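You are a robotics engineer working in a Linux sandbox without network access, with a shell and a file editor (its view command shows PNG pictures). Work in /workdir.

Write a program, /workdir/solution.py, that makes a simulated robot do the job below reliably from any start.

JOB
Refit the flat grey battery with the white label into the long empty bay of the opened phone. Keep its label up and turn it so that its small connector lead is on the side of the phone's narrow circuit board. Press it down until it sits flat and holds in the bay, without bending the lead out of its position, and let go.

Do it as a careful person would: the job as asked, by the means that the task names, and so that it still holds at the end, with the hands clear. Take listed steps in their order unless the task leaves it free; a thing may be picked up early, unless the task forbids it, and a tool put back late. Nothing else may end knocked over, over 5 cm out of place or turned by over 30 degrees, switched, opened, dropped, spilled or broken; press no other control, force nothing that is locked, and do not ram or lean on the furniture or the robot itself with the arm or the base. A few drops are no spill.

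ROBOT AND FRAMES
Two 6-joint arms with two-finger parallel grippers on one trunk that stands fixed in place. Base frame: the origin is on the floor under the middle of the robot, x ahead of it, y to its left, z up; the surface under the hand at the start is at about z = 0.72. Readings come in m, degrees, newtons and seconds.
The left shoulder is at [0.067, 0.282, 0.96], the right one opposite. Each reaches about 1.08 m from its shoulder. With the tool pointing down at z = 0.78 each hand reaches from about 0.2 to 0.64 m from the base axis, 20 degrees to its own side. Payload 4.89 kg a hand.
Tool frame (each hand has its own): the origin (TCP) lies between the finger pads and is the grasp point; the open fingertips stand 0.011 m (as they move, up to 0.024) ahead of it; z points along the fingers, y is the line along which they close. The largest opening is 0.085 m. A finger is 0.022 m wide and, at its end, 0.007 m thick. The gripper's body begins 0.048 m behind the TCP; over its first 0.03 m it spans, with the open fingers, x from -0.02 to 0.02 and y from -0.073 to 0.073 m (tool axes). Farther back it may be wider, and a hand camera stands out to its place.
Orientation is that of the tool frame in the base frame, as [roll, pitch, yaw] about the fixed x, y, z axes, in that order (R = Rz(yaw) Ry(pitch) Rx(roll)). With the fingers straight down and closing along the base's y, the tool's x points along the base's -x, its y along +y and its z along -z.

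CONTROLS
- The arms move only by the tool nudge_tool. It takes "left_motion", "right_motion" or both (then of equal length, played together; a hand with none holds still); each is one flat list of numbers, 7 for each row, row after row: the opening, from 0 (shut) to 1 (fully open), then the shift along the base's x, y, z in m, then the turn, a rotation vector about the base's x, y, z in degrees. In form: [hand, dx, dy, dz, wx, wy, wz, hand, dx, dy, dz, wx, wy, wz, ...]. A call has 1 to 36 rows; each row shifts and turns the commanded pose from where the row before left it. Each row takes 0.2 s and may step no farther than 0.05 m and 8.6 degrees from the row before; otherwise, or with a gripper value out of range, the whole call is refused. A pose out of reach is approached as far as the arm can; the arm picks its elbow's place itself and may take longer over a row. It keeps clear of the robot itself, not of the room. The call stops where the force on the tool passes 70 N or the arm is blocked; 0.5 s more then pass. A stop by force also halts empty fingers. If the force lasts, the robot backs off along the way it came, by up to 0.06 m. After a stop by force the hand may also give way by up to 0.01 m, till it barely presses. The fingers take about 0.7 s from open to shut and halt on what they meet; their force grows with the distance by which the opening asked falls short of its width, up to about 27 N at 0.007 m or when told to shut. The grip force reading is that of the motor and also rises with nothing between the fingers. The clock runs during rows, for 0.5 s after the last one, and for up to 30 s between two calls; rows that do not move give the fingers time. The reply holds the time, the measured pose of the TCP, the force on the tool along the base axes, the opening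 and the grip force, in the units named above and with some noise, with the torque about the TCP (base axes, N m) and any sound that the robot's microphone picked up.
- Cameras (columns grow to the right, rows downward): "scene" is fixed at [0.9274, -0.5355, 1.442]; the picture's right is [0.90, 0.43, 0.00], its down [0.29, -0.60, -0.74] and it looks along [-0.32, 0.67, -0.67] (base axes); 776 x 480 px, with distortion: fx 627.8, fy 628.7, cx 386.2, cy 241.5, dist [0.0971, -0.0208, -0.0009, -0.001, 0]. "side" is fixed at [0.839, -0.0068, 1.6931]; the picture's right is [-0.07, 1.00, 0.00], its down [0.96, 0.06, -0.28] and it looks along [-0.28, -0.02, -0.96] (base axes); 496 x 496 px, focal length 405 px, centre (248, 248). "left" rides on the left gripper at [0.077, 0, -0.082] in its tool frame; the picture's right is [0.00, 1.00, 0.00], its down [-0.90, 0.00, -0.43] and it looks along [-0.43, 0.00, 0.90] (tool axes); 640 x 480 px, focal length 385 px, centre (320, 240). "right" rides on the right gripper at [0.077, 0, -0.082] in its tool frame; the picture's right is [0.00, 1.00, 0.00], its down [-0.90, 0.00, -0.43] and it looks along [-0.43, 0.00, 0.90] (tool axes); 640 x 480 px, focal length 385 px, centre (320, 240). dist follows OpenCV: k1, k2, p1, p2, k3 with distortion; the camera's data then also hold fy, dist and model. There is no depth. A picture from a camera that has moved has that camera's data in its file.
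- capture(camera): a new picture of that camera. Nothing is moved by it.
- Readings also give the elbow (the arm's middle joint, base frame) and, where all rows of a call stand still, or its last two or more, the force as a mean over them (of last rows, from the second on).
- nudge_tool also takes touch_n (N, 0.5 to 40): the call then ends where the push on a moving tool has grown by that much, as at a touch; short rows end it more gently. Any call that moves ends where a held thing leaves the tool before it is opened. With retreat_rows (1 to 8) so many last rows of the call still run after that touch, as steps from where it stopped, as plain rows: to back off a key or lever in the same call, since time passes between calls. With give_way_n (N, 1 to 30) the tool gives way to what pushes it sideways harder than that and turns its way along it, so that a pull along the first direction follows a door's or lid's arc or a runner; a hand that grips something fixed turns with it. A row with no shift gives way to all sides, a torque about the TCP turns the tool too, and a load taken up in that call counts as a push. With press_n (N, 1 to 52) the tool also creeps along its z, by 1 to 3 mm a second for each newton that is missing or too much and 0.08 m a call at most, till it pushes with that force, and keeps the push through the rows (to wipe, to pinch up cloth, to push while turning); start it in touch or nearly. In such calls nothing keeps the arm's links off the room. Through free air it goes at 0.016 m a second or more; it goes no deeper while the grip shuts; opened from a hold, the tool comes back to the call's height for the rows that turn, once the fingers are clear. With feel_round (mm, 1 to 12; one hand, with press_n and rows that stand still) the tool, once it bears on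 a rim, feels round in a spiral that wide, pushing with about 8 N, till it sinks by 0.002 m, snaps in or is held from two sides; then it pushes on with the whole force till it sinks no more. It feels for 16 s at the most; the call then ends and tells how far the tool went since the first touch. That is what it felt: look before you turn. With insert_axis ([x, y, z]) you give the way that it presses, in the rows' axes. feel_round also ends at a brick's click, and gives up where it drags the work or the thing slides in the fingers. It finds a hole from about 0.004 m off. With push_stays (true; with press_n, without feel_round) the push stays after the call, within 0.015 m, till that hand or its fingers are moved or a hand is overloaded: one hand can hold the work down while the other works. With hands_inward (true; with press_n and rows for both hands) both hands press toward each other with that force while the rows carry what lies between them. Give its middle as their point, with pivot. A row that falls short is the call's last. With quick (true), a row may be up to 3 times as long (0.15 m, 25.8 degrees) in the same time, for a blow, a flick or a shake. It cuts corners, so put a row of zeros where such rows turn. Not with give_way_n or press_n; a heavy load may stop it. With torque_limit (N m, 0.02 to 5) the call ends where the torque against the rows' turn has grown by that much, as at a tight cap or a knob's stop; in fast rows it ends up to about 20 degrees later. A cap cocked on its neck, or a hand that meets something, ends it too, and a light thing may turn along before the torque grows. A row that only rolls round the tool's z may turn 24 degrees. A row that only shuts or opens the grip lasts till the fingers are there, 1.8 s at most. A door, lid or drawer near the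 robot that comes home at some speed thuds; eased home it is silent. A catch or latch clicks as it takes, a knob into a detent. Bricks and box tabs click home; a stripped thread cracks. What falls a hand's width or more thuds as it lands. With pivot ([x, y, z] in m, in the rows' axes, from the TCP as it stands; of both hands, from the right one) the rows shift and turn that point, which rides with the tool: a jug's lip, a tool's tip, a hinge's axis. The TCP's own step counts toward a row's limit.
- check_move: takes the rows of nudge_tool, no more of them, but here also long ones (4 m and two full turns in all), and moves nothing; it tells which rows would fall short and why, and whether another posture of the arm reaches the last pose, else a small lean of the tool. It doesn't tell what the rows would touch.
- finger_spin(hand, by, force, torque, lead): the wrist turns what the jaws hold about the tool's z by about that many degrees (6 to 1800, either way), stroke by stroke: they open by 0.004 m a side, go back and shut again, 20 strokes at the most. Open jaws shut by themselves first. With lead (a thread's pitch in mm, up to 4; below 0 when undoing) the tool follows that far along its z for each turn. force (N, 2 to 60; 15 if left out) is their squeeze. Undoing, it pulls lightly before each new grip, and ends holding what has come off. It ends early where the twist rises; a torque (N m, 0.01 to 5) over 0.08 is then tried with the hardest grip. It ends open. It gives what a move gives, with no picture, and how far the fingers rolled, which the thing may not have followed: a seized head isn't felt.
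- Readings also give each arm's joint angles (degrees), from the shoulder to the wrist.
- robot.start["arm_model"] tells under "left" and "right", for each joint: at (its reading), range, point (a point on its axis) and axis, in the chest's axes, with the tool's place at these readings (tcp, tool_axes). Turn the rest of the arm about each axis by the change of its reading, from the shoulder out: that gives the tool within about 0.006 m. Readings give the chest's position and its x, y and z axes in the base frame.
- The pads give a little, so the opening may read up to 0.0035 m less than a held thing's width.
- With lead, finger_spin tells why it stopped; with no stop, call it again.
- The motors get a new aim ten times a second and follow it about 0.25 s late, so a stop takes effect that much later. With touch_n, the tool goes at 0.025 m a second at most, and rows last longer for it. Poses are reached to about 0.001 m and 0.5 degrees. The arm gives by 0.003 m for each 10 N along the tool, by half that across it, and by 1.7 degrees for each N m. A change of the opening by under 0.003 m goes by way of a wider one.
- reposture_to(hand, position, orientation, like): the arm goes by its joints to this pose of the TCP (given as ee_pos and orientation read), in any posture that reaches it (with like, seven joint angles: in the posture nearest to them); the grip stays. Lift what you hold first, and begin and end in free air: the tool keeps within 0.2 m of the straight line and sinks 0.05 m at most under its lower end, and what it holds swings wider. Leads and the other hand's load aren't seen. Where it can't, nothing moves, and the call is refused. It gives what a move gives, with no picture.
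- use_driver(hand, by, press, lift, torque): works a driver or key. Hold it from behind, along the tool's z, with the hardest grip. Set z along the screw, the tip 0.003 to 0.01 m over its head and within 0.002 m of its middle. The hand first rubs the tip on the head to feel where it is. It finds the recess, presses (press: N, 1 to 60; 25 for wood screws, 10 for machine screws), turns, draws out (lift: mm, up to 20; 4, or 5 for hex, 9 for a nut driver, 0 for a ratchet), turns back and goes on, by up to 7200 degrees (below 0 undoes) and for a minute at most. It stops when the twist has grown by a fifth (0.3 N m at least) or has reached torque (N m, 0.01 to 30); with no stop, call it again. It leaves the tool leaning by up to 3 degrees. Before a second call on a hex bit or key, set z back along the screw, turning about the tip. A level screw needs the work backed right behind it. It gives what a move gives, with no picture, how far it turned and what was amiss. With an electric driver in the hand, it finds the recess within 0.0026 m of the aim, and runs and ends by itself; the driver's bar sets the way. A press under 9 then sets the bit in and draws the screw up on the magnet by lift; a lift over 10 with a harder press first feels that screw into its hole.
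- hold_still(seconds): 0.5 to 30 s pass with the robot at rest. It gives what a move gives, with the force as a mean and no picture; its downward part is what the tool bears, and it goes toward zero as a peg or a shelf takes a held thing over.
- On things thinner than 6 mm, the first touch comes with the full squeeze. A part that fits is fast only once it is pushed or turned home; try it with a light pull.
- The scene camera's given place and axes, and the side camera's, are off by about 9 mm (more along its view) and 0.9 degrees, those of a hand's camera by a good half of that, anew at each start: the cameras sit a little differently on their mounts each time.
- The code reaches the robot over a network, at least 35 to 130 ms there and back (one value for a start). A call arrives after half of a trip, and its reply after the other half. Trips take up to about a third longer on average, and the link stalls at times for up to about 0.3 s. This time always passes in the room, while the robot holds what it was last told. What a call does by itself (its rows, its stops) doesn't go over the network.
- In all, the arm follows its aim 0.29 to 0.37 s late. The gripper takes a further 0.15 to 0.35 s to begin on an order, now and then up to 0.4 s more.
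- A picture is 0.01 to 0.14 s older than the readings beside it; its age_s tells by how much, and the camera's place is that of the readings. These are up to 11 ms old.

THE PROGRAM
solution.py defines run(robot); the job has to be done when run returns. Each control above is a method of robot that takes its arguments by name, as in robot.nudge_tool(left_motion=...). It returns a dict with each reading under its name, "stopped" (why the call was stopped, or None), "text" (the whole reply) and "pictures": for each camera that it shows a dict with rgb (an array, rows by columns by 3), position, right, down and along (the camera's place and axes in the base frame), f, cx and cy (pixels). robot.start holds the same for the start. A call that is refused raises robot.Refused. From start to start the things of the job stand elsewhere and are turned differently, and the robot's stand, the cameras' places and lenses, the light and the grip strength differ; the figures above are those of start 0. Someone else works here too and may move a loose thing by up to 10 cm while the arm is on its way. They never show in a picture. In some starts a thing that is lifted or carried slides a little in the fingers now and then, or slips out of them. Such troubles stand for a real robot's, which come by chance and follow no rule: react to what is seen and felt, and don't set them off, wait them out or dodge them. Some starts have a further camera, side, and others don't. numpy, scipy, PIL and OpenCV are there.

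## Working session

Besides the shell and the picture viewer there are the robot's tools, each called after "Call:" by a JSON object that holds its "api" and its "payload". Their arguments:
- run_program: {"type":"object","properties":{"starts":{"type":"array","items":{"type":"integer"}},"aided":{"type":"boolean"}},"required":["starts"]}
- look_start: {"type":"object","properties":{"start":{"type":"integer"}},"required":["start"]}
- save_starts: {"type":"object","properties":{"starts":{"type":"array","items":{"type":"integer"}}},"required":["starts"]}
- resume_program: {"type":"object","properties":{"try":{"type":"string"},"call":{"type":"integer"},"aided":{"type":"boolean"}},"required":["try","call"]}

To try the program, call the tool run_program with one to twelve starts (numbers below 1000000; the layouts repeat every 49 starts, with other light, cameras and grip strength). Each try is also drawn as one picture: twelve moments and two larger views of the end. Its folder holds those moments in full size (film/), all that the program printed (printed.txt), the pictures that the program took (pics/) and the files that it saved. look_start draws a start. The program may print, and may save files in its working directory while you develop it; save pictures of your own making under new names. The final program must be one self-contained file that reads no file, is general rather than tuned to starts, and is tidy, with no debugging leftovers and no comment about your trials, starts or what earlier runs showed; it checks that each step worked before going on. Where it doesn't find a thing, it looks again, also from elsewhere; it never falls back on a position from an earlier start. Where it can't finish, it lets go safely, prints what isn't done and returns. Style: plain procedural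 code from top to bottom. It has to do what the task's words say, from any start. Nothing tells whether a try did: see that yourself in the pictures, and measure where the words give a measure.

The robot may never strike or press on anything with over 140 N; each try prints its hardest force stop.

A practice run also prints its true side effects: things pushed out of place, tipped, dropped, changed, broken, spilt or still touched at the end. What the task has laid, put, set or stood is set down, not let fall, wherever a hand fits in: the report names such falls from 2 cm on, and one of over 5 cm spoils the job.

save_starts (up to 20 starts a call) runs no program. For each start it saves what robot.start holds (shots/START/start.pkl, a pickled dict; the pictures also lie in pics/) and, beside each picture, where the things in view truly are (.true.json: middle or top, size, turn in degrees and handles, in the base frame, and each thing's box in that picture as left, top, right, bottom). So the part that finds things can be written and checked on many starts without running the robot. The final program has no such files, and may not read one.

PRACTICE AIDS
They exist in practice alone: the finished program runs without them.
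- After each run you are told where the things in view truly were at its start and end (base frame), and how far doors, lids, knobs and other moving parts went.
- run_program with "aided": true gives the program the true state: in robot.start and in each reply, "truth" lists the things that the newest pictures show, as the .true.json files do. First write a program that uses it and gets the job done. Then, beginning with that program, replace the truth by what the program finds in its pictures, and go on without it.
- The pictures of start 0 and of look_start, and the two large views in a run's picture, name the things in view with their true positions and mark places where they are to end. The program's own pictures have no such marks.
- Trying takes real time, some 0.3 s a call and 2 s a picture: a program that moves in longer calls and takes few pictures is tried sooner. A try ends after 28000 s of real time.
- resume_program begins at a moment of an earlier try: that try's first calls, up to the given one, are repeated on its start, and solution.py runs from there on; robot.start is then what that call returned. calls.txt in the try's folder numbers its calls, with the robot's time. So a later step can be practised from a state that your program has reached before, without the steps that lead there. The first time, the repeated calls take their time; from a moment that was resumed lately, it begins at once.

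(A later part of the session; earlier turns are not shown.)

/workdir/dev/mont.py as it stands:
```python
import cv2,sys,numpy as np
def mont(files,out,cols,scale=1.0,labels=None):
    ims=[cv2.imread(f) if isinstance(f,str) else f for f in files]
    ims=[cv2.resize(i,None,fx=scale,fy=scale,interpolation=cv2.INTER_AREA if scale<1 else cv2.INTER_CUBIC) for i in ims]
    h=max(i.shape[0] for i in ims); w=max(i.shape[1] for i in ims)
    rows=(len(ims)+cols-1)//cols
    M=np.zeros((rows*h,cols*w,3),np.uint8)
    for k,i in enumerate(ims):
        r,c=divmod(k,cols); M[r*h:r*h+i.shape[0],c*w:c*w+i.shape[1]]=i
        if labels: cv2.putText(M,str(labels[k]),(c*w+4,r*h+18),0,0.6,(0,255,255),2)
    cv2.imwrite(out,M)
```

```bash
cd /workdir; cat > dev/tab.py <<'E'
import json,glob,pickle,os,numpy as np
names=set()
for i in range(49):
    T={}
    for f in glob.glob(f'shots/{i}/pics/*.true.json'):
        for t in json.load(open(f))['things']: T[t['name']]=t
    names|=set(T)
    d=pickle.load(open(f'shots/{i}/start.pkl','rb'))
    def g(n):
        t=T.get(n)
        return f"{t['centre']} {t.get('yaw')}" if t else None
    b=[n for n in T if 'batt' in n]
    print(i,list(d['pictures']),'phone',g('opened phone'),'tin',g('sealed cleaner tin'),'case',g('aluminium parts case'),[(n,g(n)) for n in b],'L',d['left_ee_pos'],'R',d['right_ee_pos'],d['chest position'])
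print(names)
E
python3 dev/tab.py
```

```text
0 ['scene', 'right', 'left', 'side'] phone [0.926, 0.035, 0.723] -4.0 tin [0.779, 0.223, 0.788] 83.0 case [0.45, 0.1, 0.745] 90.0 [] L [0.5096, 0.3092, 0.9936] R [0.5098, -0.2335, 0.9445] [-0.0001, 0.0, 0.96]
1 ['scene', 'right', 'left', 'side'] phone [0.965, -0.017, 0.723] 177.0 tin [0.779, 0.123, 0.788] 83.0 case None [] L [0.626, 0.274, 0.9584] R [0.6042, -0.255, 0.9836] [-0.0, 0.0, 0.9602]
2 ['scene', 'right', 'left', 'side'] phone [0.868, -0.013, 0.723] 175.0 tin [0.679, 0.123, 0.788] 83.0 case None [] L [0.5298, 0.1836, 1.0117] R [0.5194, -0.2105, 0.9087] [0.0001, 0.0002, 0.9602]
3 ['scene', 'right', 'left', 'side'] phone [0.872, 0.015, 0.723] 165.0 tin [0.679, 0.174, 0.788] 83.0 case None [] L [0.5421, 0.3026, 0.9369] R [0.4233, -0.2139, 0.9412] [0.0001, -0.0002, 0.96]
4 ['scene', 'right', 'left', 'side'] phone [0.927, -0.008, 0.723] 5.0 tin [0.779, 0.173, 0.788] 83.0 case [0.45, 0.05, 0.745] 90.0 [] L [0.5556, 0.2727, 0.9121] R [0.5913, -0.1852, 1.0112] [0.0001, 0.0001, 0.9601]
5 ['scene', 'right', 'left', 'side'] phone [0.92, -0.036, 0.723] -24.0 tin [0.729, 0.124, 0.788] 83.0 case None [] L [0.7373, 0.2193, 0.9155] R [0.5412, -0.3225, 1.011] [0.0, 0.0001, 0.96]
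6 ['scene', 'right', 'left', 'side'] phone [0.902, 0.015, 0.723] 158.0 tin [0.729, 0.173, 0.788] 83.0 case None [] L [0.5969, 0.3237, 0.971] R [0.5239, -0.1992, 0.9979] [0.0001, -0.0, 0.9598]
7 ['scene', 'right', 'left', 'side'] phone [0.894, 0.017, 0.723] 0.0 tin [0.729, 0.173, 0.788] 83.0 case [0.4, 0.05, 0.745] 90.0 [] L [0.5713, 0.1943, 0.9389] R [0.4999, -0.2537, 0.9084] [0.0001, 0.0, 0.9599]
8 ['scene', 'right', 'left', 'side'] phone [0.909, 0.085, 0.723] 177.0 tin [0.729, 0.223, 0.788] 83.0 case None [] L [0.496, 0.332, 1.0074] R [0.5424, -0.1414, 0.9967] [-0.0, 0.0002, 0.96]
9 ['scene', 'right', 'left', 'side'] phone [0.892, 0.004, 0.723] 6.0 tin [0.729, 0.173, 0.788] 83.0 case None [] L [0.6339, 0.2688, 0.9382] R [0.5123, -0.2274, 0.935] [-0.0, 0.0, 0.96]
10 ['scene', 'right', 'left', 'side'] phone [0.94, 0.071, 0.723] -162.0 tin [0.779, 0.223, 0.788] 83.0 case [0.45, 0.1, 0.745] 90.0 [] L [0.5683, 0.2348, 0.9982] R [0.547, -0.1208, 0.9182] [0.0, -0.0001, 0.96]
11 ['scene', 'right', 'left', 'side'] phone [0.902, 0.028, 0.723] 4.0 tin [0.729, 0.173, 0.788] 83.0 case None [] L [0.6244, 0.2936, 0.9341] R [0.5139, -0.224, 0.9582] [0.0001, -0.0001, 0.96]
12 ['scene', 'right', 'left', 'side'] phone [0.894, -0.019, 0.723] -9.0 tin [0.729, 0.123, 0.788] 83.0 case None [] L [0.6023, 0.2719, 0.9408] R [0.5186, -0.2128, 0.9505] [-0.0002, -0.0001, 0.96]
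13 ['scene', 'right', 'left', 'side'] phone [0.936, 0.069, 0.723] -162.0 tin None case [0.45, 0.1, 0.745] 90.0 [] L [0.5065, 0.3196, 0.9279] R [0.5725, -0.2316, 0.9638] [-0.0, -0.0001, 0.96]
14 ['scene', 'right', 'left', 'side'] phone [0.97, 0.026, 0.723] 15.0 tin [0.779, 0.173, 0.788] 83.0 case None [] L [0.5665, 0.3229, 0.9052] R [0.5906, -0.2578, 0.9905] [0.0, -0.0, 0.9599]
15 ['scene', 'right', 'left', 'side'] phone [0.957, -0.014, 0.723] -4.0 tin [0.779, 0.174, 0.788] 83.0 case None [] L [0.6049, 0.287, 0.9739] R [0.5894, -0.2916, 0.9159] [0.0001, -0.0001, 0.9599]
16 ['scene', 'right', 'left', 'side'] phone [0.92, 0.076, 0.723] -175.0 tin [0.729, 0.223, 0.788] 83.0 case None [] L [0.6555, 0.363, 0.9962] R [0.5338, -0.1711, 0.9761] [-0.0, -0.0001, 0.96]
17 ['scene', 'right', 'left', 'side'] phone [0.85, 0.063, 0.723] 10.0 tin [0.679, 0.223, 0.788] 83.0 case None [] L [0.6692, 0.2759, 0.9287] R [0.4436, -0.1681, 0.9413] [-0.0001, 0.0, 0.9599]
18 ['scene', 'right', 'left', 'side'] phone [0.905, 0.062, 0.723] -154.0 tin [0.729, 0.223, 0.788] 83.0 case None [] L [0.6535, 0.4018, 0.908] R [0.5336, -0.1722, 0.968] [0.0001, -0.0001, 0.96]
19 ['scene', 'right', 'left', 'side'] phone [0.88, -0.046, 0.723] 2.0 tin [0.729, 0.124, 0.788] 83.0 case None [] L [0.665, 0.2364, 0.9529] R [0.5337, -0.3001, 0.9627] [0.0001, -0.0, 0.9599]
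20 ['scene', 'right', 'left', 'side'] phone [0.837, 0.015, 0.723] -174.0 tin [0.679, 0.173, 0.788] 83.0 case None [] L [0.6853, 0.3546, 0.9438] R [0.5359, -0.165, 0.9669] [0.0002, 0.0, 0.9601]
21 ['scene', 'right', 'left', 'side'] phone [0.88, 0.006, 0.723] 176.0 tin [0.729, 0.173, 0.788] 83.0 case None [] L [0.6351, 0.3069, 0.9507] R [0.4986, -0.2561, 0.9179] [0.0001, 0.0001, 0.96]
22 ['scene', 'right', 'left', 'side'] phone [0.861, 0.024, 0.723] -178.0 tin [0.679, 0.173, 0.788] 83.0 case None [] L [0.5936, 0.2764, 0.9811] R [0.5296, -0.1834, 0.9455] [-0.0002, 0.0001, 0.9601]
23 ['scene', 'right', 'left', 'side'] phone [0.873, -0.039, 0.723] -171.0 tin [0.679, 0.123, 0.788] 83.0 case None [] L [0.5952, 0.1649, 0.955] R [0.5245, -0.1979, 0.9706] [-0.0001, -0.0001, 0.96]
24 ['scene', 'right', 'left', 'side'] phone [0.862, 0.015, 0.723] 173.0 tin [0.679, 0.173, 0.788] 83.0 case None [] L [0.6548, 0.3316, 0.9502] R [0.5049, -0.243, 0.9523] [-0.0001, -0.0, 0.9601]
25 ['scene', 'right', 'left', 'side'] phone [0.978, 0.006, 0.723] 1.0 tin [0.779, 0.173, 0.788] 83.0 case None [] L [0.6181, 0.3456, 0.992] R [0.516, -0.2193, 0.9485] [-0.0, -0.0001, 0.9601]
26 ['scene', 'right', 'left', 'side'] phone [0.922, 0.007, 0.723] 22.0 tin [0.729, 0.173, 0.788] 83.0 case None [] L [0.6731, 0.2509, 0.9612] R [0.5332, -0.1729, 1.0097] [-0.0001, 0.0, 0.9599]
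27 ['scene', 'right', 'left', 'side'] phone [0.904, 0.061, 0.723] -26.0 tin [0.729, 0.223, 0.788] 83.0 case None [] L [0.5473, 0.3142, 0.9285] R [0.5279, -0.1886, 0.9372] [-0.0001, 0.0, 0.96]
28 ['scene', 'right', 'left', 'side'] phone [0.909, -0.033, 0.723] 157.0 tin [0.729, 0.123, 0.788] 83.0 case None [] L [0.6714, 0.2288, 0.9377] R [0.511, -0.2308, 0.941] [0.0001, 0.0001, 0.9601]
29 ['scene', 'right', 'left', 'side'] phone [0.904, -0.068, 0.723] -177.0 tin [0.729, 0.123, 0.788] 83.0 case None [] L [0.5992, 0.2386, 0.9692] R [0.5082, -0.2368, 0.9559] [-0.0002, -0.0001, 0.96]
30 ['scene', 'right', 'left', 'side'] phone [0.833, -0.065, 0.723] -8.0 tin [0.679, 0.123, 0.788] 83.0 case None [] L [0.7436, 0.3122, 0.9503] R [0.5037, -0.2465, 0.9227] [-0.0001, -0.0, 0.96]
31 ['scene', 'right', 'left', 'side'] phone [0.907, 0.022, 0.723] 176.0 tin [0.729, 0.173, 0.788] 83.0 case None [] L [0.7129, 0.3674, 0.9168] R [0.533, -0.1737, 0.9771] [-0.0, -0.0001, 0.9599]
32 ['scene', 'right', 'left', 'side'] phone [0.855, -0.009, 0.723] -10.0 tin [0.679, 0.173, 0.788] 83.0 case None [] L [0.5939, 0.2541, 0.9368] R [0.441, -0.1744, 0.9671] [-0.0, 0.0002, 0.96]
33 ['scene', 'right', 'left', 'side'] phone [0.963, 0.013, 0.723] 176.0 tin [0.779, 0.173, 0.788] 83.0 case None [] L [0.6932, 0.2594, 0.9661] R [0.5807, -0.1871, 0.9691] [0.0001, 0.0, 0.96]
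34 ['scene', 'right', 'left', 'side'] phone [0.946, -0.051, 0.723] 173.0 tin [0.779, 0.123, 0.788] 83.0 case None [] L [0.5653, 0.2588, 0.9072] R [0.5941, -0.2528, 1.0036] [-0.0, 0.0001, 0.9602]
35 ['scene', 'right', 'left', 'side'] phone [0.926, -0.011, 0.723] -179.0 tin [0.729, 0.173, 0.788] 83.0 case None [] L [0.6596, 0.2816, 0.9848] R [0.5261, -0.1934, 0.9061] [-0.0001, 0.0002, 0.9598]
36 ['scene', 'right', 'left', 'side'] phone [0.956, -0.012, 0.723] 174.0 tin [0.779, 0.173, 0.788] 83.0 case None [] L [0.7032, 0.3333, 0.9771] R [0.5643, -0.1867, 0.9548] [-0.0001, 0.0, 0.96]
37 ['scene', 'right', 'left', 'side'] phone [0.867, -0.033, 0.723] 4.0 tin [0.679, 0.123, 0.788] 83.0 case None [] L [0.6195, 0.2228, 1.0084] R [0.5007, -0.2518, 1.0087] [0.0, -0.0, 0.9599]
38 ['scene', 'right', 'left', 'side'] phone [0.945, 0.039, 0.723] -173.0 tin [0.779, 0.223, 0.788] 83.0 case [0.45, 0.1, 0.745] 90.0 [] L [0.5248, 0.2976, 0.9499] R [0.518, -0.2145, 0.9588] [-0.0, 0.0, 0.9601]
39 ['scene', 'right', 'left', 'side'] phone [0.905, 0.01, 0.723] 14.0 tin [0.729, 0.173, 0.788] 83.0 case None [] L [0.6193, 0.3139, 0.936] R [0.5058, -0.2418, 0.9993] [-0.0, -0.0, 0.9601]
40 ['scene', 'right', 'left', 'side'] phone [0.897, 0.048, 0.723] 165.0 tin [0.729, 0.223, 0.788] 83.0 case None [] L [0.662, 0.3344, 1.0021] R [0.5413, -0.1456, 0.9157] [0.0001, 0.0002, 0.96]
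41 ['scene', 'right', 'left', 'side'] phone [0.871, 0.069, 0.723] 172.0 tin [0.679, 0.223, 0.788] 83.0 case None [] L [0.6793, 0.2972, 0.9941] R [0.4353, -0.1889, 0.9297] [0.0001, 0.0001, 0.96]
42 ['scene', 'right', 'left', 'side'] phone [0.974, 0.006, 0.723] -8.0 tin [0.779, 0.173, 0.788] 83.0 case None [] L [0.7169, 0.2926, 0.9104] R [0.5033, -0.2467, 0.9363] [0.0001, -0.0001, 0.96]
43 ['scene', 'right', 'left', 'side'] phone [0.933, 0.026, 0.723] 165.0 tin [0.779, 0.173, 0.788] 83.0 case None [] L [0.719, 0.3445, 0.9908] R [0.5169, -0.2168, 0.9299] [-0.0001, 0.0001, 0.9599]
44 ['scene', 'right', 'left', 'side'] phone [0.937, -0.026, 0.723] 3.0 tin [0.779, 0.123, 0.788] 83.0 case None [] L [0.5883, 0.2713, 0.9373] R [0.5708, -0.2511, 0.9037] [-0.0001, -0.0, 0.9601]
45 ['scene', 'right', 'left', 'side'] phone [0.945, 0.037, 0.723] 180.0 tin [0.779, 0.223, 0.788] 83.0 case None [] L [0.6079, 0.3497, 0.9299] R [0.5223, -0.2037, 0.949] [-0.0, 0.0001, 0.9599]
46 ['scene', 'right', 'left', 'side'] phone [0.887, -0.04, 0.723] 173.0 tin [0.729, 0.123, 0.788] 83.0 case None [] L [0.5424, 0.258, 0.9248] R [0.5148, -0.222, 0.971] [0.0001, 0.0001, 0.9601]
47 ['scene', 'right', 'left', 'side'] phone [0.86, 0.029, 0.723] -1.0 tin [0.679, 0.223, 0.788] 83.0 case None [] L [0.5526, 0.2324, 0.9658] R [0.5437, -0.1364, 0.9703] [0.0, 0.0003, 0.9599]
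48 ['scene', 'right', 'left', 'side'] phone [0.912, 0.073, 0.723] 14.0 tin [0.729, 0.223, 0.788] 83.0 case None [] L [0.5992, 0.2959, 0.9785] R [0.5466, -0.1245, 0.989] [-0.0, 0.0001, 0.9599]
{'lamp swivel', 'lamp upper arm', 'driver swivel cap', 'phone display', 'parts case latch', 'steel parts dish', 'toothpick', 'navy curtain', 'desk lamp', 'rosin block', 'opened phone', 'alcohol bottle cap', 'amber tape roll', 'nipper handle', 'parts case handle', 'glass screen guard', 'black flex board', 'suction cup', 'blue eraser', 'aluminium parts case', 'spare flex board', 'tweezer leaf', 'white wiping rag', 'toothpick pot cap', 'steel nippers', 'lamp head', 'desk lamp cord', 'plastic spudger', 'parts case lid', 'red dust cloth', 'repair book cover', 'cleaning toothbrush', 'lamp lower arm', 'sealed cleaner tin', 'pink tweezers', 'alcohol bottle', 'toothpick pot', 'teal precision screwdriver', 'repair book'}
```

```bash
cd /workdir; cat > dev/tab2.py <<'E'
import json,glob,pickle,os,numpy as np
A={}
for i in range(49):
    T={}
    for f in glob.glob(f'shots/{i}/pics/*.true.json'):
        for t in json.load(open(f))['things']: T[t['name']]=t
    if 'sealed cleaner tin' not in T: continue
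    off=np.array(T['sealed cleaner tin']['centre'])-[0.729,0.173,0.788]
    for n,t in T.items():
        A.setdefault(n,[]).append((i,np.round(np.array(t['centre'])-off,3).tolist(),{k:v for k,v in t.items() if k not in('name','centre','box')}))
for n,l in A.items():
    c=np.array([x[1] for x in l])
    print(n,len(l),c.min(0),c.max(0),l[0][0],l[0][2])
E
python3 dev/tab2.py
```

```text
opened phone 48 [ 0.876 -0.021  0.723] [0.928 0.037 0.723] 0 {'size': [0.159, 0.079, 0.007], 'yaw': -4.0, 'tilt': 0, 'foot_top_z': [0.72, 0.727]}
navy curtain 48 [ 0.624 -0.384  1.033] [ 0.626 -0.382  1.033] 0 {'corners': [[0.658, -0.184, 1.033], [0.655, -0.506, 0.528], [0.666, -0.509, 1.702], [0.687, -0.155, 1.91]], 'top_z': 1.91, 'own_corners': [[0.654, -0.499, 0.153], [0.683, -0.158, 0.154], [0.687, -0.155, 1.91], [0.669, -0.5, 1.91]], 'lies_open': 0.02}
alcohol bottle cap 47 [ 0.4   -0.101  0.822] [ 0.4   -0.1    0.822] 0 {'size': [0.022, 0.022, 0.02], 'yaw': 90.0, 'tilt': 0, 'foot_top_z': [0.812, 0.832]}
alcohol bottle 43 [ 0.4   -0.101  0.766] [ 0.4   -0.1    0.766] 0 {'size': [0.05, 0.028, 0.092], 'yaw': 90.0, 'tilt': 0, 'foot_top_z': [0.72, 0.812]}
plastic spudger 33 [0.5   0.299 0.723] [0.5   0.3   0.723] 0 {'size': [0.116, 0.006, 0.006], 'yaw': 90.0, 'tilt': 0, 'foot_top_z': [0.72, 0.726]}
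parts case handle 23 [0.415 0.049 0.806] [0.415 0.05  0.806] 0 {'handles': [[0.482, 0.1, 0.806]], 'moves': 'turns', 'axis': [0.0, -1.0, 0.0], 'pivot': [0.439, 0.1, 0.806], 'now': -0.0, 'shut_open': [0.0, 178.0]}
parts case lid 14 [0.4   0.05  0.792] [0.4   0.05  0.792] 0 {'handles': [[0.488, 0.13, 0.788]], 'moves': 'turns', 'axis': [0.0, -1.0, 0.0], 'pivot': [0.411, 0.1, 0.77], 'now': -0.0, 'shut_open': [0.0, 100.0]}
parts case latch 10 [0.442 0.05  0.756] [0.442 0.05  0.756] 0 {'handles': [[0.493, 0.1, 0.778]], 'moves': 'turns', 'axis': [0.0, 1.0, 0.0], 'pivot': [0.491, 0.1, 0.742], 'now': 0.0, 'shut_open': [0.0, 80.0]}
teal precision screwdriver 14 [0.5   0.105 0.728] [0.5   0.106 0.728] 0 {'size': [0.124, 0.015, 0.015], 'yaw': 90.0, 'tilt': 1, 'foot_top_z': [0.719, 0.736]}
rosin block 3 [0.396 0.072 0.731] [0.396 0.072 0.731] 0 {'size': [0.036, 0.046, 0.016], 'yaw': 95.0, 'tilt': 0, 'foot_top_z': [0.723, 0.739]}
glass screen guard 45 [0.652 0.27  0.72 ] [0.652 0.271 0.72 ] 0 {'size': [0.152, 0.072, 0.001], 'yaw': 142.0, 'tilt': 0, 'foot_top_z': [0.72, 0.721]}
aluminium parts case 5 [0.4   0.05  0.745] [0.4   0.05  0.745] 0 {'size': [0.108, 0.076, 0.05], 'yaw': 90.0, 'tilt': 0, 'foot_top_z': [0.72, 0.77]}
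driver swivel cap 6 [0.5   0.037 0.726] [0.5   0.037 0.726] 0 {'moves': 'turns', 'axis': [0.0, 1.0, 0.02], 'pivot': [0.55, 0.088, 0.726], 'now': 0.0, 'shut_open': [0.0, 360.0]}
sealed cleaner tin 48 [0.729 0.173 0.788] [0.729 0.173 0.788] 0 {'size': [0.058, 0.04, 0.136], 'yaw': 83.0, 'tilt': 0, 'foot_top_z': [0.72, 0.856]}
spare flex board 3 [0.388 0.026 0.736] [0.388 0.026 0.736] 0 {'size': [0.038, 0.018, 0.002], 'yaw': 113.0, 'tilt': 0, 'foot_top_z': [0.735, 0.737]}
amber tape roll 4 [0.394 0.024 0.729] [0.394 0.024 0.729] 0 {'size': [0.04, 0.039, 0.012], 'yaw': 87.0, 'tilt': 0, 'foot_top_z': [0.723, 0.735]}
repair book cover 34 [0.645 0.437 0.734] [0.645 0.438 0.734] 1 {'handles': [[0.699, 0.44, 0.734]], 'moves': 'turns', 'axis': [1.0, -0.07, 0.0], 'pivot': [0.692, 0.336, 0.734], 'now': -0.0, 'shut_open': [0.0, 180.0]}
lamp lower arm 41 [0.839 0.307 0.942] [0.839 0.308 0.942] 1 {'moves': 'turns', 'axis': [-0.83, -0.56, 0.0], 'pivot': [0.868, 0.288, 0.77], 'now': -0.0, 'shut_open': [-15.0, 35.0]}
repair book 30 [0.645 0.437 0.727] [0.645 0.438 0.727] 1 {'size': [0.105, 0.144, 0.014], 'yaw': 86.0, 'tilt': 0, 'foot_top_z': [0.72, 0.733]}
white wiping rag 39 [0.743 0.312 0.724] [0.743 0.313 0.724] 1 {'corners': [[0.793, 0.164, 0.721], [0.821, 0.18, 0.728], [0.826, 0.342, 0.722], [0.796, 0.357, 0.721]], 'top_z': 0.732, 'own_corners': [[0.793, 0.164, 0.721], [0.729, 0.256, 0.721], [0.796, 0.357, 0.721], [0.731, 0.271, 0.723]], 'lies_open': 0.58}
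toothpick pot cap 20 [ 0.759 -0.127  0.784] [ 0.759 -0.126  0.784] 1 {'size': [0.044, 0.043, 0.021], 'yaw': 90.0, 'tilt': 0, 'foot_top_z': [0.774, 0.795]}
phone display 39 [0.777 0.167 0.792] [0.777 0.167 0.792] 1 {'size': [0.157, 0.077, 0.002], 'yaw': 173.0, 'tilt': 114, 'foot_top_z': [0.72, 0.864]}
lamp swivel 31 [0.818 0.337 0.767] [0.818 0.338 0.767] 1 {'moves': 'turns', 'axis': [0.0, 0.0, 1.0], 'pivot': [0.868, 0.288, 0.77], 'now': -0.0, 'shut_open': [-70.0, 70.0]}
toothpick 11 [ 0.75  -0.136  0.753] [ 0.768 -0.115  0.753] 1 {'size': [0.002, 0.002, 0.059], 'yaw': 90.0, 'tilt': 0, 'foot_top_z': [0.724, 0.783]}
toothpick pot 6 [ 0.759 -0.127  0.752] [ 0.759 -0.126  0.752] 1 {'size': [0.037, 0.037, 0.064], 'yaw': 90.0, 'tilt': 0, 'foot_top_z': [0.72, 0.784]}
nipper handle 29 [0.786 0.239 0.728] [0.787 0.24  0.728] 3 {'moves': 'turns', 'axis': [0.03, -0.11, -0.99], 'pivot': [0.728, 0.209, 0.724], 'now': -0.0, 'shut_open': [0.0, 28.0]}
black flex board 21 [0.808 0.236 0.721] [0.808 0.236 0.721] 3 {'size': [0.024, 0.028, 0.001], 'yaw': 90.0, 'tilt': 0, 'foot_top_z': [0.72, 0.721]}
steel nippers 17 [0.811 0.219 0.723] [0.811 0.22  0.723] 5 {'size': [0.037, 0.093, 0.007], 'yaw': 90.0, 'tilt': 1, 'foot_top_z': [0.719, 0.727]}
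suction cup 5 [0.825 0.198 0.726] [0.825 0.199 0.726] 5 {'size': [0.025, 0.025, 0.013], 'yaw': 90.0, 'tilt': 0, 'foot_top_z': [0.72, 0.733]}
desk lamp 6 [0.857 0.326 0.739] [0.857 0.327 0.739] 5 {'size': [0.156, 0.133, 0.038], 'yaw': 90.0, 'tilt': 0, 'foot_top_z': [0.72, 0.758]}
tweezer leaf 2 [0.863 0.217 0.724] [0.863 0.218 0.724] 5 {'moves': 'turns', 'axis': [-0.8, 0.6, 0.0], 'pivot': [0.833, 0.129, 0.721], 'now': -0.0, 'shut_open': [0.0, 3.0]}
pink tweezers 2 [0.868 0.224 0.72 ] [0.868 0.225 0.72 ] 5 {'size': [0.116, 0.01, 0.001], 'yaw': 53.0, 'tilt': 0, 'foot_top_z': [0.72, 0.721]}
cleaning toothbrush 1 [0.863 0.184 0.725] [0.863 0.184 0.725] 5 {'size': [0.188, 0.021, 0.01], 'yaw': -120.0, 'tilt': 0, 'foot_top_z': [0.72, 0.73]}
steel parts dish 2 [0.59  0.555 0.728] [0.59  0.555 0.728] 14 {'size': [0.088, 0.086, 0.015], 'yaw': 90.0, 'tilt': 0, 'foot_top_z': [0.72, 0.735]}
lamp upper arm 6 [0.864 0.254 1.186] [0.864 0.254 1.186] 16 {'handles': [[0.864, 0.291, 1.191]], 'moves': 'turns', 'axis': [-0.83, -0.56, 0.0], 'pivot': [0.857, 0.331, 1.093], 'now': -0.0, 'shut_open': [-30.0, 30.0]}
desk lamp cord 2 [0.761 0.527 0.731] [0.761 0.527 0.731] 18 {'corners': [[0.7, 0.67, 0.764], [0.806, 0.43, 0.726], [0.806, 0.43, 0.726], [0.729, 0.674, 0.738]], 'top_z': 0.77}
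red dust cloth 1 [0.86  0.489 0.725] [0.86  0.489 0.725] 30 {'corners': [[0.759, 0.516, 0.729], [0.761, 0.37, 0.721], [0.862, 0.368, 0.721], [0.859, 0.514, 0.729]], 'top_z': 0.743, 'own_corners': [[0.767, 0.365, 0.729], [0.768, 0.366, 0.73], [0.849, 0.366, 0.731], [0.854, 0.368, 0.723]], 'lies_open': 0.18}
blue eraser 1 [0.931 0.415 0.724] [0.931 0.415 0.724] 30 {'size': [0.05, 0.016, 0.008], 'yaw': 86.0, 'tilt': 0, 'foot_top_z': [0.72, 0.728]}
lamp head 2 [0.87  0.182 1.23 ] [0.87  0.182 1.23 ] 37 {'moves': 'turns', 'axis': [-1.0, 0.0, 0.0], 'pivot': [0.82, 0.177, 1.28], 'now': -0.0, 'shut_open': [-35.0, 45.0]}
```

Call:
{"api": "look_start", "payload": {"start": 7}}

```text
time_s: 0.0
left_ee_pos: [0.5713, 0.1943, 0.9389]
left_orientation: [-180.0, 0.0, -180.0]
left_force: [-0.4, 0.0, 0.2]
left_torque: [0.01, 0.01, 0.01]
left_opening: 0.085
left_gripper_force: 0.1
left_joint angles: [10.0, 13.7, 0.0, 105.6, 119.3, 90.0, 10.0]
left_elbow: [0.1601, 0.3965, 1.3711]
right_ee_pos: [0.4999, -0.2537, 0.9084]
right_orientation: [-180.0, 0.0, 180.0]
right_force: [0.5, -0.5, -0.4]
right_torque: [-0.06, 0.01, -0.02]
right_opening: 0.0852
right_gripper_force: 0.1
right_joint angles: [4.2, 4.8, 0.0, 121.7, 126.5, 90.0, 4.2]
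right_elbow: [0.0953, -0.4082, 1.3838]
chest position: [0.0001, 0.0, 0.9599]
chest axes: [[1.0, 0.0, 0.0], [0.0, 1.0, 0.0], [0.0, 0.0, 1.0]]
pictures: runs/004_start7/pics/000_scene.png, runs/004_start7/pics/000_right.png, runs/004_start7/pics/000_left.png, runs/004_start7/pics/000_side.png
```

View /workdir/runs/004_start7/pics/000_side.png

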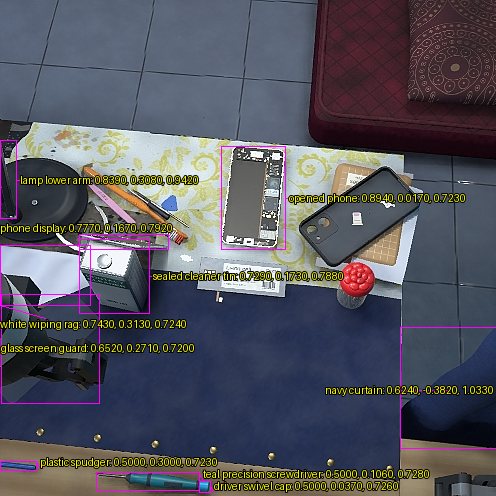

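```bash
cd /workdir/dev; python3 -c "
import cv2
from mont import *
a=cv2.imread('../shots/7/pics/000_side.png')[130:330,150:400]
b=cv2.imread('../shots/5/pics/000_side.png')[245:445,240:490]
mont([a,b],'m1.png',2,4)
"
```

```text
(no output)
```

View /workdir/dev/m1.png

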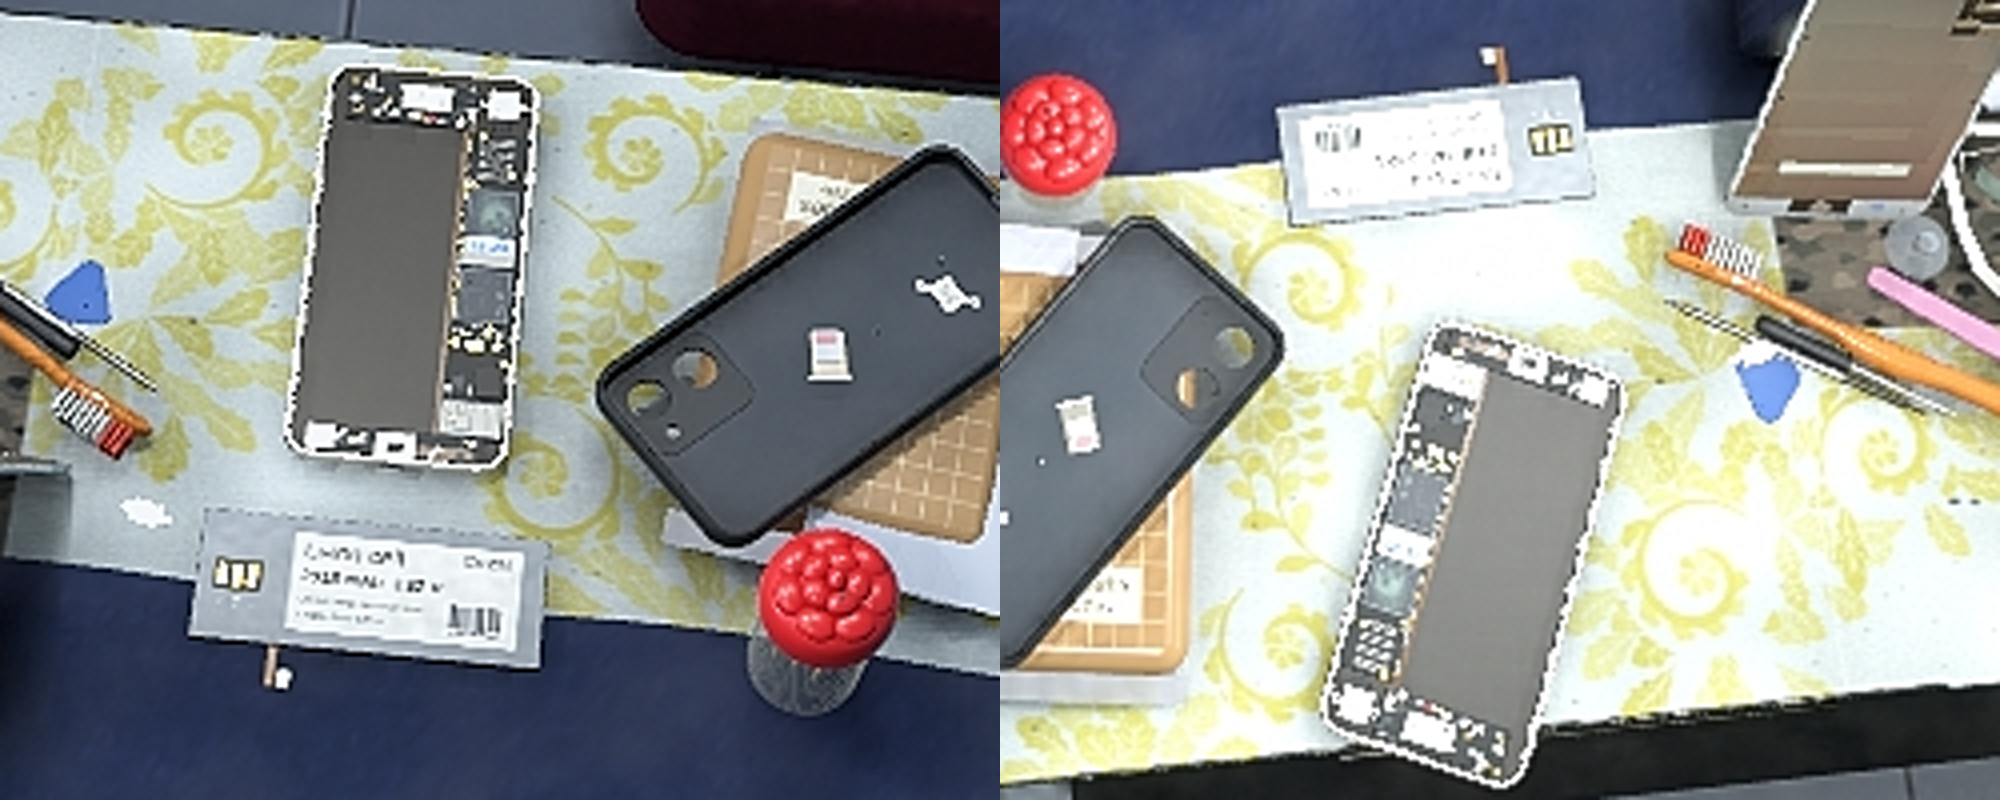

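```bash
cd /workdir/dev; cat > kin.py <<'E'
import numpy as np, pickle
from scipy.spatial.transform import Rotation as Rot
from scipy.optimize import least_squares
S=pickle.load(open('/workdir/shots/0/start.pkl','rb'))
CH=np.array([0,0,0.96])
def fk(q,side='left',pts=False):
    m=S['arm_model'][side]
    R=np.eye(3); t=np.zeros(3); P=[]
    for a,a0,p,ax in zip(q,m['at'],m['point'],m['axis']):
        p=np.array(p); ax=np.array(ax)
        P.append(R@p+t+CH)
        if not ax.any(): continue
        r=Rot.from_rotvec(ax/np.linalg.norm(ax)*np.radians(a-a0)).as_matrix()
        t=t+R@(p-r@p); R=R@r
    T=R@np.array(m['tcp'])+t+CH; A=R@np.array(m['tool_axes']).T
    return (T,A,P) if pts else (T,A)
def ik(p,R,q0,side='left',lim=True):
    m=S['arm_model'][side]; idx=[0,1,3,4,5,6]
    rg=np.array(m['range'])[idx]
    if not lim: rg[5]=[-400,400]
    def f(x):
        q=np.zeros(7); q[idx]=x
        T,A=fk(q,side)
        return np.r_[T-p,0.3*Rot.from_matrix(A@R.T).as_rotvec()]
    s=least_squares(f,np.clip(np.array(q0)[idx],rg[:,0]+.1,rg[:,1]-.1),bounds=(rg[:,0],rg[:,1]))
    q=np.zeros(7); q[idx]=s.x
    return q,np.linalg.norm(s.fun)
def tool(head,tilt,far=False):
    # fingers lean toward heading by tilt; camera behind unless far
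    R=Rot.from_euler('z',head,degrees=True).as_matrix()@Rot.from_euler('y',-tilt,degrees=True).as_matrix()
    return R@(np.diag([1,-1,-1.]) if far else np.diag([-1,1,-1.]))
E
cat > reach.py <<'E'
from kin import *
import json,glob
for i in range(49):
    T={}
    for f in glob.glob(f'../shots/{i}/pics/*.true.json'):
        for t in json.load(open(f))['things']: T[t['name']]=t
    ph=T['opened phone']; c=np.array(ph['centre']); yaw=ph['yaw']
    head=(yaw+90)%180-90
    bay=c+0.012*np.array([-np.sin(np.radians(yaw)),np.cos(np.radians(yaw)),0])
    out=[]
    for tilt in (0,10,15,20,25,30):
        R=tool(head,tilt)
        p=bay+[0,0,0.005]-0.021*R[:,2]
        q,e=ik(p,R,[17,60,0,40,110,90,0])
        P=fk(q,pts=True)[2]
        out.append(f"{tilt}: "+(f"el{q[3]:3.0f} z{P[4][2]:.3f} j6 {q[6]:3.0f}" if e<1e-4 else f"-- {e*1000:3.0f}mm         "))
    print(i,f"{head:4.0f}",' | '.join(out))
E
python3 reach.py
```

```text
0   -4 0: --  14mm          | 10: el 28 z0.970 j6  12 | 15: el 38 z0.957 j6  12 | 20: el 45 z0.942 j6  12 | 25: el 51 z0.925 j6  11 | 30: el 55 z0.907 j6  11
1   -3 0: --  66mm          | 10: --  35mm          | 15: --  20mm          | 20: --   6mm          | 25: el 17 z0.926 j6  16 | 30: el 27 z0.908 j6  16
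2   -5 0: el 12 z0.991 j6  16 | 10: el 39 z0.970 j6  16 | 15: el 46 z0.957 j6  16 | 20: el 52 z0.942 j6  16 | 25: el 57 z0.926 j6  16 | 30: el 60 z0.908 j6  16
3  -15 0: el 23 z0.991 j6   4 | 10: el 44 z0.970 j6   4 | 15: el 51 z0.956 j6   4 | 20: el 57 z0.941 j6   4 | 25: el 62 z0.924 j6   4 | 30: el 66 z0.906 j6   4
4    5 0: --  27mm          | 10: el 11 z0.971 j6  23 | 15: el 26 z0.958 j6  24 | 20: el 35 z0.944 j6  24 | 25: el 41 z0.928 j6  23 | 30: el 46 z0.910 j6  23
5  -24 0: --  36mm          | 10: --   2mm          | 15: el 25 z0.956 j6  -5 | 20: el 35 z0.941 j6  -5 | 25: el 43 z0.924 j6  -5 | 30: el 48 z0.906 j6  -5
6  -22 0: --   7mm          | 10: el 34 z0.970 j6  -4 | 15: el 43 z0.956 j6  -4 | 20: el 50 z0.941 j6  -4 | 25: el 55 z0.924 j6  -4 | 30: el 60 z0.906 j6  -4
7    0 0: el 13 z0.991 j6  17 | 10: el 39 z0.970 j6  17 | 15: el 46 z0.957 j6  17 | 20: el 52 z0.943 j6  17 | 25: el 56 z0.926 j6  17 | 30: el 60 z0.908 j6  17
8   -3 0: el 18 z0.991 j6  11 | 10: el 41 z0.970 j6  11 | 15: el 48 z0.957 j6  11 | 20: el 54 z0.942 j6  11 | 25: el 59 z0.925 j6  11 | 30: el 63 z0.907 j6  11
9    6 0: el  9 z0.991 j6  24 | 10: el 36 z0.971 j6  24 | 15: el 43 z0.959 j6  25 | 20: el 49 z0.944 j6  25 | 25: el 54 z0.928 j6  25 | 30: el 57 z0.910 j6  24
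10   18 0: --  22mm          | 10: el 14 z0.972 j6  33 | 15: el 26 z0.960 j6  34 | 20: el 34 z0.947 j6  34 | 25: el 39 z0.931 j6  33 | 30: el 44 z0.914 j6  33
11    4 0: el 10 z0.991 j6  20 | 10: el 37 z0.971 j6  21 | 15: el 45 z0.958 j6  21 | 20: el 50 z0.943 j6  21 | 25: el 55 z0.927 j6  21 | 30: el 59 z0.909 j6  20
12   -9 0: --  10mm          | 10: el 31 z0.970 j6  10 | 15: el 40 z0.957 j6  10 | 20: el 47 z0.941 j6  10 | 25: el 53 z0.925 j6  10 | 30: el 57 z0.907 j6  10
13   18 0: --  20mm          | 10: el 17 z0.973 j6  33 | 15: el 28 z0.961 j6  34 | 20: el 35 z0.947 j6  34 | 25: el 41 z0.931 j6  34 | 30: el 45 z0.914 j6  33
14   15 0: --  45mm          | 10: --  19mm          | 15: --   6mm          | 20: el 16 z0.946 j6  31 | 25: el 26 z0.930 j6  31 | 30: el 32 z0.913 j6  31
15   -4 0: --  52mm          | 10: --  20mm          | 15: --   5mm          | 20: el 20 z0.942 j6  14 | 25: el 30 z0.925 j6  14 | 30: el 37 z0.907 j6  13
16    5 0: --   4mm          | 10: el 33 z0.971 j6  20 | 15: el 41 z0.958 j6  20 | 20: el 48 z0.943 j6  20 | 25: el 53 z0.927 j6  20 | 30: el 56 z0.909 j6  20
17   10 0: el 47 z0.991 j6  25 | 10: el 59 z0.971 j6  26 | 15: el 63 z0.959 j6  26 | 20: el 67 z0.944 j6  26 | 25: el 71 z0.928 j6  26 | 30: el 74 z0.911 j6  26
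18   26 0: --   1mm          | 10: el 30 z0.974 j6  43 | 15: el 37 z0.963 j6  43 | 20: el 42 z0.950 j6  43 | 25: el 46 z0.936 j6  43 | 30: el 49 z0.919 j6  43
19    2 0: --   8mm          | 10: el 30 z0.971 j6  24 | 15: el 38 z0.958 j6  24 | 20: el 45 z0.944 j6  24 | 25: el 50 z0.928 j6  24 | 30: el 54 z0.910 j6  23
20    6 0: el 38 z0.991 j6  25 | 10: el 51 z0.971 j6  26 | 15: el 57 z0.959 j6  27 | 20: el 61 z0.945 j6  27 | 25: el 65 z0.929 j6  27 | 30: el 68 z0.911 j6  26
21   -4 0: el 10 z0.991 j6  15 | 10: el 38 z0.970 j6  16 | 15: el 45 z0.957 j6  16 | 20: el 51 z0.942 j6  16 | 25: el 56 z0.926 j6  16 | 30: el 60 z0.908 j6  15
22    2 0: el 30 z0.991 j6  20 | 10: el 47 z0.971 j6  21 | 15: el 53 z0.958 j6  21 | 20: el 58 z0.943 j6  21 | 25: el 62 z0.927 j6  21 | 30: el 65 z0.909 j6  21
23    9 0: --  12mm          | 10: el 25 z0.972 j6  32 | 15: el 34 z0.960 j6  32 | 20: el 40 z0.946 j6  32 | 25: el 45 z0.931 j6  32 | 30: el 49 z0.913 j6  32
24   -7 0: el 28 z0.991 j6  12 | 10: el 46 z0.970 j6  12 | 15: el 53 z0.957 j6  13 | 20: el 58 z0.942 j6  13 | 25: el 63 z0.925 j6  12 | 30: el 66 z0.907 j6  12
25    1 0: --  59mm          | 10: --  29mm          | 15: --  14mm          | 20: el  2 z0.943 j6  18 | 25: el 22 z0.926 j6  17 | 30: el 31 z0.908 j6  17
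26   22 0: --  16mm          | 10: el 17 z0.974 j6  40 | 15: el 27 z0.962 j6  41 | 20: el 34 z0.949 j6  41 | 25: el 39 z0.934 j6  41 | 30: el 43 z0.918 j6  40
27  -26 0: el 16 z0.991 j6 -12 | 10: el 42 z0.970 j6 -13 | 15: el 49 z0.957 j6 -13 | 20: el 55 z0.942 j6 -13 | 25: el 61 z0.925 j6 -13 | 30: el 65 z0.907 j6 -12
28  -23 0: --  29mm          | 10: el 15 z0.970 j6  -2 | 15: el 30 z0.956 j6  -2 | 20: el 39 z0.941 j6  -2 | 25: el 46 z0.924 j6  -2 | 30: el 51 z0.906 j6  -2
29    3 0: --  43mm          | 10: --  15mm          | 15: --   1mm          | 20: el 21 z0.945 j6  27 | 25: el 30 z0.929 j6  27 | 30: el 36 z0.911 j6  26
30   -8 0: el 25 z0.991 j6  15 | 10: el 44 z0.970 j6  15 | 15: el 51 z0.957 j6  16 | 20: el 56 z0.942 j6  16 | 25: el 61 z0.926 j6  15 | 30: el 64 z0.908 j6  15
31   -4 0: --  11mm          | 10: el 30 z0.970 j6  14 | 15: el 39 z0.957 j6  14 | 20: el 46 z0.942 j6  14 | 25: el 51 z0.925 j6  14 | 30: el 56 z0.907 j6  14
32  -10 0: el 29 z0.991 j6   9 | 10: el 48 z0.970 j6   9 | 15: el 54 z0.957 j6   9 | 20: el 60 z0.941 j6   9 | 25: el 64 z0.925 j6   9 | 30: el 68 z0.906 j6   9
33   -4 0: --  54mm          | 10: --  22mm          | 15: --   7mm          | 20: el 18 z0.942 j6  14 | 25: el 29 z0.925 j6  13 | 30: el 36 z0.907 j6  13
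34   -7 0: --  64mm          | 10: --  33mm          | 15: --  18mm          | 20: --   3mm          | 25: el 20 z0.925 j6  14 | 30: el 29 z0.907 j6  14
35    1 0: --  37mm          | 10: --   6mm          | 15: el 18 z0.958 j6  21 | 20: el 30 z0.943 j6  21 | 25: el 37 z0.927 j6  21 | 30: el 42 z0.909 j6  20
36   -6 0: --  57mm          | 10: --  25mm          | 15: --  10mm          | 20: el 14 z0.942 j6  13 | 25: el 27 z0.925 j6  13 | 30: el 34 z0.907 j6  13
37    4 0: el 15 z0.991 j6  24 | 10: el 38 z0.971 j6  25 | 15: el 45 z0.959 j6  25 | 20: el 51 z0.944 j6  25 | 25: el 55 z0.928 j6  25 | 30: el 59 z0.910 j6  25
38    7 0: --  34mm          | 10: --   4mm          | 15: el 20 z0.958 j6  24 | 20: el 30 z0.944 j6  24 | 25: el 37 z0.928 j6  24 | 30: el 42 z0.910 j6  23
39   14 0: --   4mm          | 10: el 31 z0.972 j6  32 | 15: el 38 z0.960 j6  32 | 20: el 44 z0.946 j6  33 | 25: el 48 z0.931 j6  32 | 30: el 52 z0.913 j6  32
40  -15 0: el 16 z0.991 j6   1 | 10: el 41 z0.970 j6   1 | 15: el 49 z0.956 j6   1 | 20: el 55 z0.941 j6   1 | 25: el 60 z0.924 j6   1 | 30: el 64 z0.906 j6   1
41   -8 0: el 36 z0.991 j6   7 | 10: el 52 z0.970 j6   8 | 15: el 58 z0.956 j6   8 | 20: el 63 z0.941 j6   8 | 25: el 68 z0.924 j6   8 | 30: el 71 z0.906 j6   8
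42   -8 0: --  58mm          | 10: --  25mm          | 15: --   9mm          | 20: el 15 z0.941 j6   8 | 25: el 28 z0.925 j6   8 | 30: el 35 z0.906 j6   8
43  -15 0: --  26mm          | 10: el 18 z0.970 j6   2 | 15: el 32 z0.956 j6   2 | 20: el 40 z0.941 j6   2 | 25: el 47 z0.924 j6   2 | 30: el 52 z0.906 j6   2
44    3 0: --  40mm          | 10: --  11mm          | 15: el 12 z0.958 j6  22 | 20: el 26 z0.944 j6  22 | 25: el 34 z0.927 j6  22 | 30: el 40 z0.909 j6  22
45    0 0: --  34mm          | 10: --   2mm          | 15: el 23 z0.957 j6  17 | 20: el 33 z0.942 j6  17 | 25: el 40 z0.926 j6  17 | 30: el 45 z0.908 j6  16
46   -7 0: --  19mm          | 10: el 23 z0.970 j6  15 | 15: el 34 z0.957 j6  15 | 20: el 42 z0.942 j6  15 | 25: el 47 z0.926 j6  15 | 30: el 52 z0.907 j6  15
47   -1 0: el 37 z0.991 j6  16 | 10: el 52 z0.970 j6  16 | 15: el 58 z0.957 j6  16 | 20: el 62 z0.942 j6  16 | 25: el 67 z0.926 j6  16 | 30: el 70 z0.908 j6  16
48   14 0: el 21 z0.991 j6  27 | 10: el 40 z0.972 j6  28 | 15: el 47 z0.959 j6  28 | 20: el 52 z0.945 j6  28 | 25: el 56 z0.929 j6  28 | 30: el 59 z0.912 j6  28
```

```bash
cd /workdir; cat > solution.py <<'E'
import numpy as np, pickle, json
from scipy.spatial.transform import Rotation as Rot

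def pose(r):
    return np.array(r['left_ee_pos']), Rot.from_euler('xyz', r['left_orientation'], degrees=True).as_matrix()
def tool(head, tilt, far=False):
    R = Rot.from_euler('z', head, degrees=True).as_matrix() @ Rot.from_euler('y', -tilt, degrees=True).as_matrix()
    return R @ (np.diag([1, -1, -1.]) if far else np.diag([-1, 1, -1.]))
def move(robot, r, p, R, g, step=0.025, **kw):
    p0, R0 = pose(r)
    d = np.array(p) - p0; w = Rot.from_matrix(R @ R0.T).as_rotvec(degrees=True)
    n = int(max(1, np.ceil(np.linalg.norm(d) / step), np.ceil(np.linalg.norm(w) / 6)))
    r = robot.nudge_tool(left_motion=[g, *(d / n), *(w / n)] * n, **kw)
    p1, R1 = pose(r)
    print('move', np.round(p, 4), 'err', np.round((p1 - p) * 1000, 1), np.round(Rot.from_matrix(R1 @ R.T).as_rotvec(degrees=True), 2), r['stopped'], r['left_force'], r['left_joint angles'], list(r.get('pictures', {})), r['time_s'])
    return r
LOG = []
def shot(robot, cam):
    r = robot.capture(camera=cam)
    LOG.append(r)
    print(cam, [(t['name'], t['centre'], t.get('size'), t.get('yaw')) for t in r.get('truth', [])] if isinstance(r.get('truth'), list) else r.get('truth'))
    return r
def run(robot):
    r = robot.start
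    print(r.get('truth'))
    r = move(robot, r, [0.58, 0.03, 0.94], tool(0, 0), 1)
    print(r['text']); print(r.keys())
    r = move(robot, r, [0.74, 0.02, 0.88], tool(0, 0), 1); shot(robot, 'left')
    r = move(robot, r, [0.78, 0.02, 0.78], tool(0, 0), 1); shot(robot, 'left'); shot(robot, 'scene'); shot(robot, 'side')
    r = move(robot, r, [0.80, 0.02, 0.78], tool(0, -20), 1); shot(robot, 'left')
    r = move(robot, r, [0.885, 0.02, 0.78], tool(0, 0), 1); shot(robot, 'left')
    r = move(robot, r, [0.885, 0.02, 0.77], tool(0, 20), 0.5); shot(robot, 'left'); shot(robot, 'scene')
    r = move(robot, r, [0.65, 0.0, 0.86], tool(0, 0), 0.5)
    r = move(robot, r, [0.65, 0.0, 0.86], tool(-90, 0), 0.5); shot(robot, 'scene')
    r = move(robot, r, [0.65, 0.0, 0.86], tool(-180, 0), 1); shot(robot, 'scene')
    r = move(robot, r, [0.74, 0.02, 0.80], tool(0, 20, True), 1); shot(robot, 'left')
    r = move(robot, r, [0.86, 0.02, 0.79], tool(0, 20, True), 1); shot(robot, 'left'); shot(robot, 'scene')
    r = move(robot, r, [0.86, 0.02, 0.755], tool(0, 20, True), 1); shot(robot, 'left')
    r = move(robot, r, [0.65, 0.0, 0.86], tool(0, 0, True), 1)
    pickle.dump([{k: v for k, v in x.items()} for x in LOG], open('log.pkl', 'wb'))
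E
```

```text
(no output)
```

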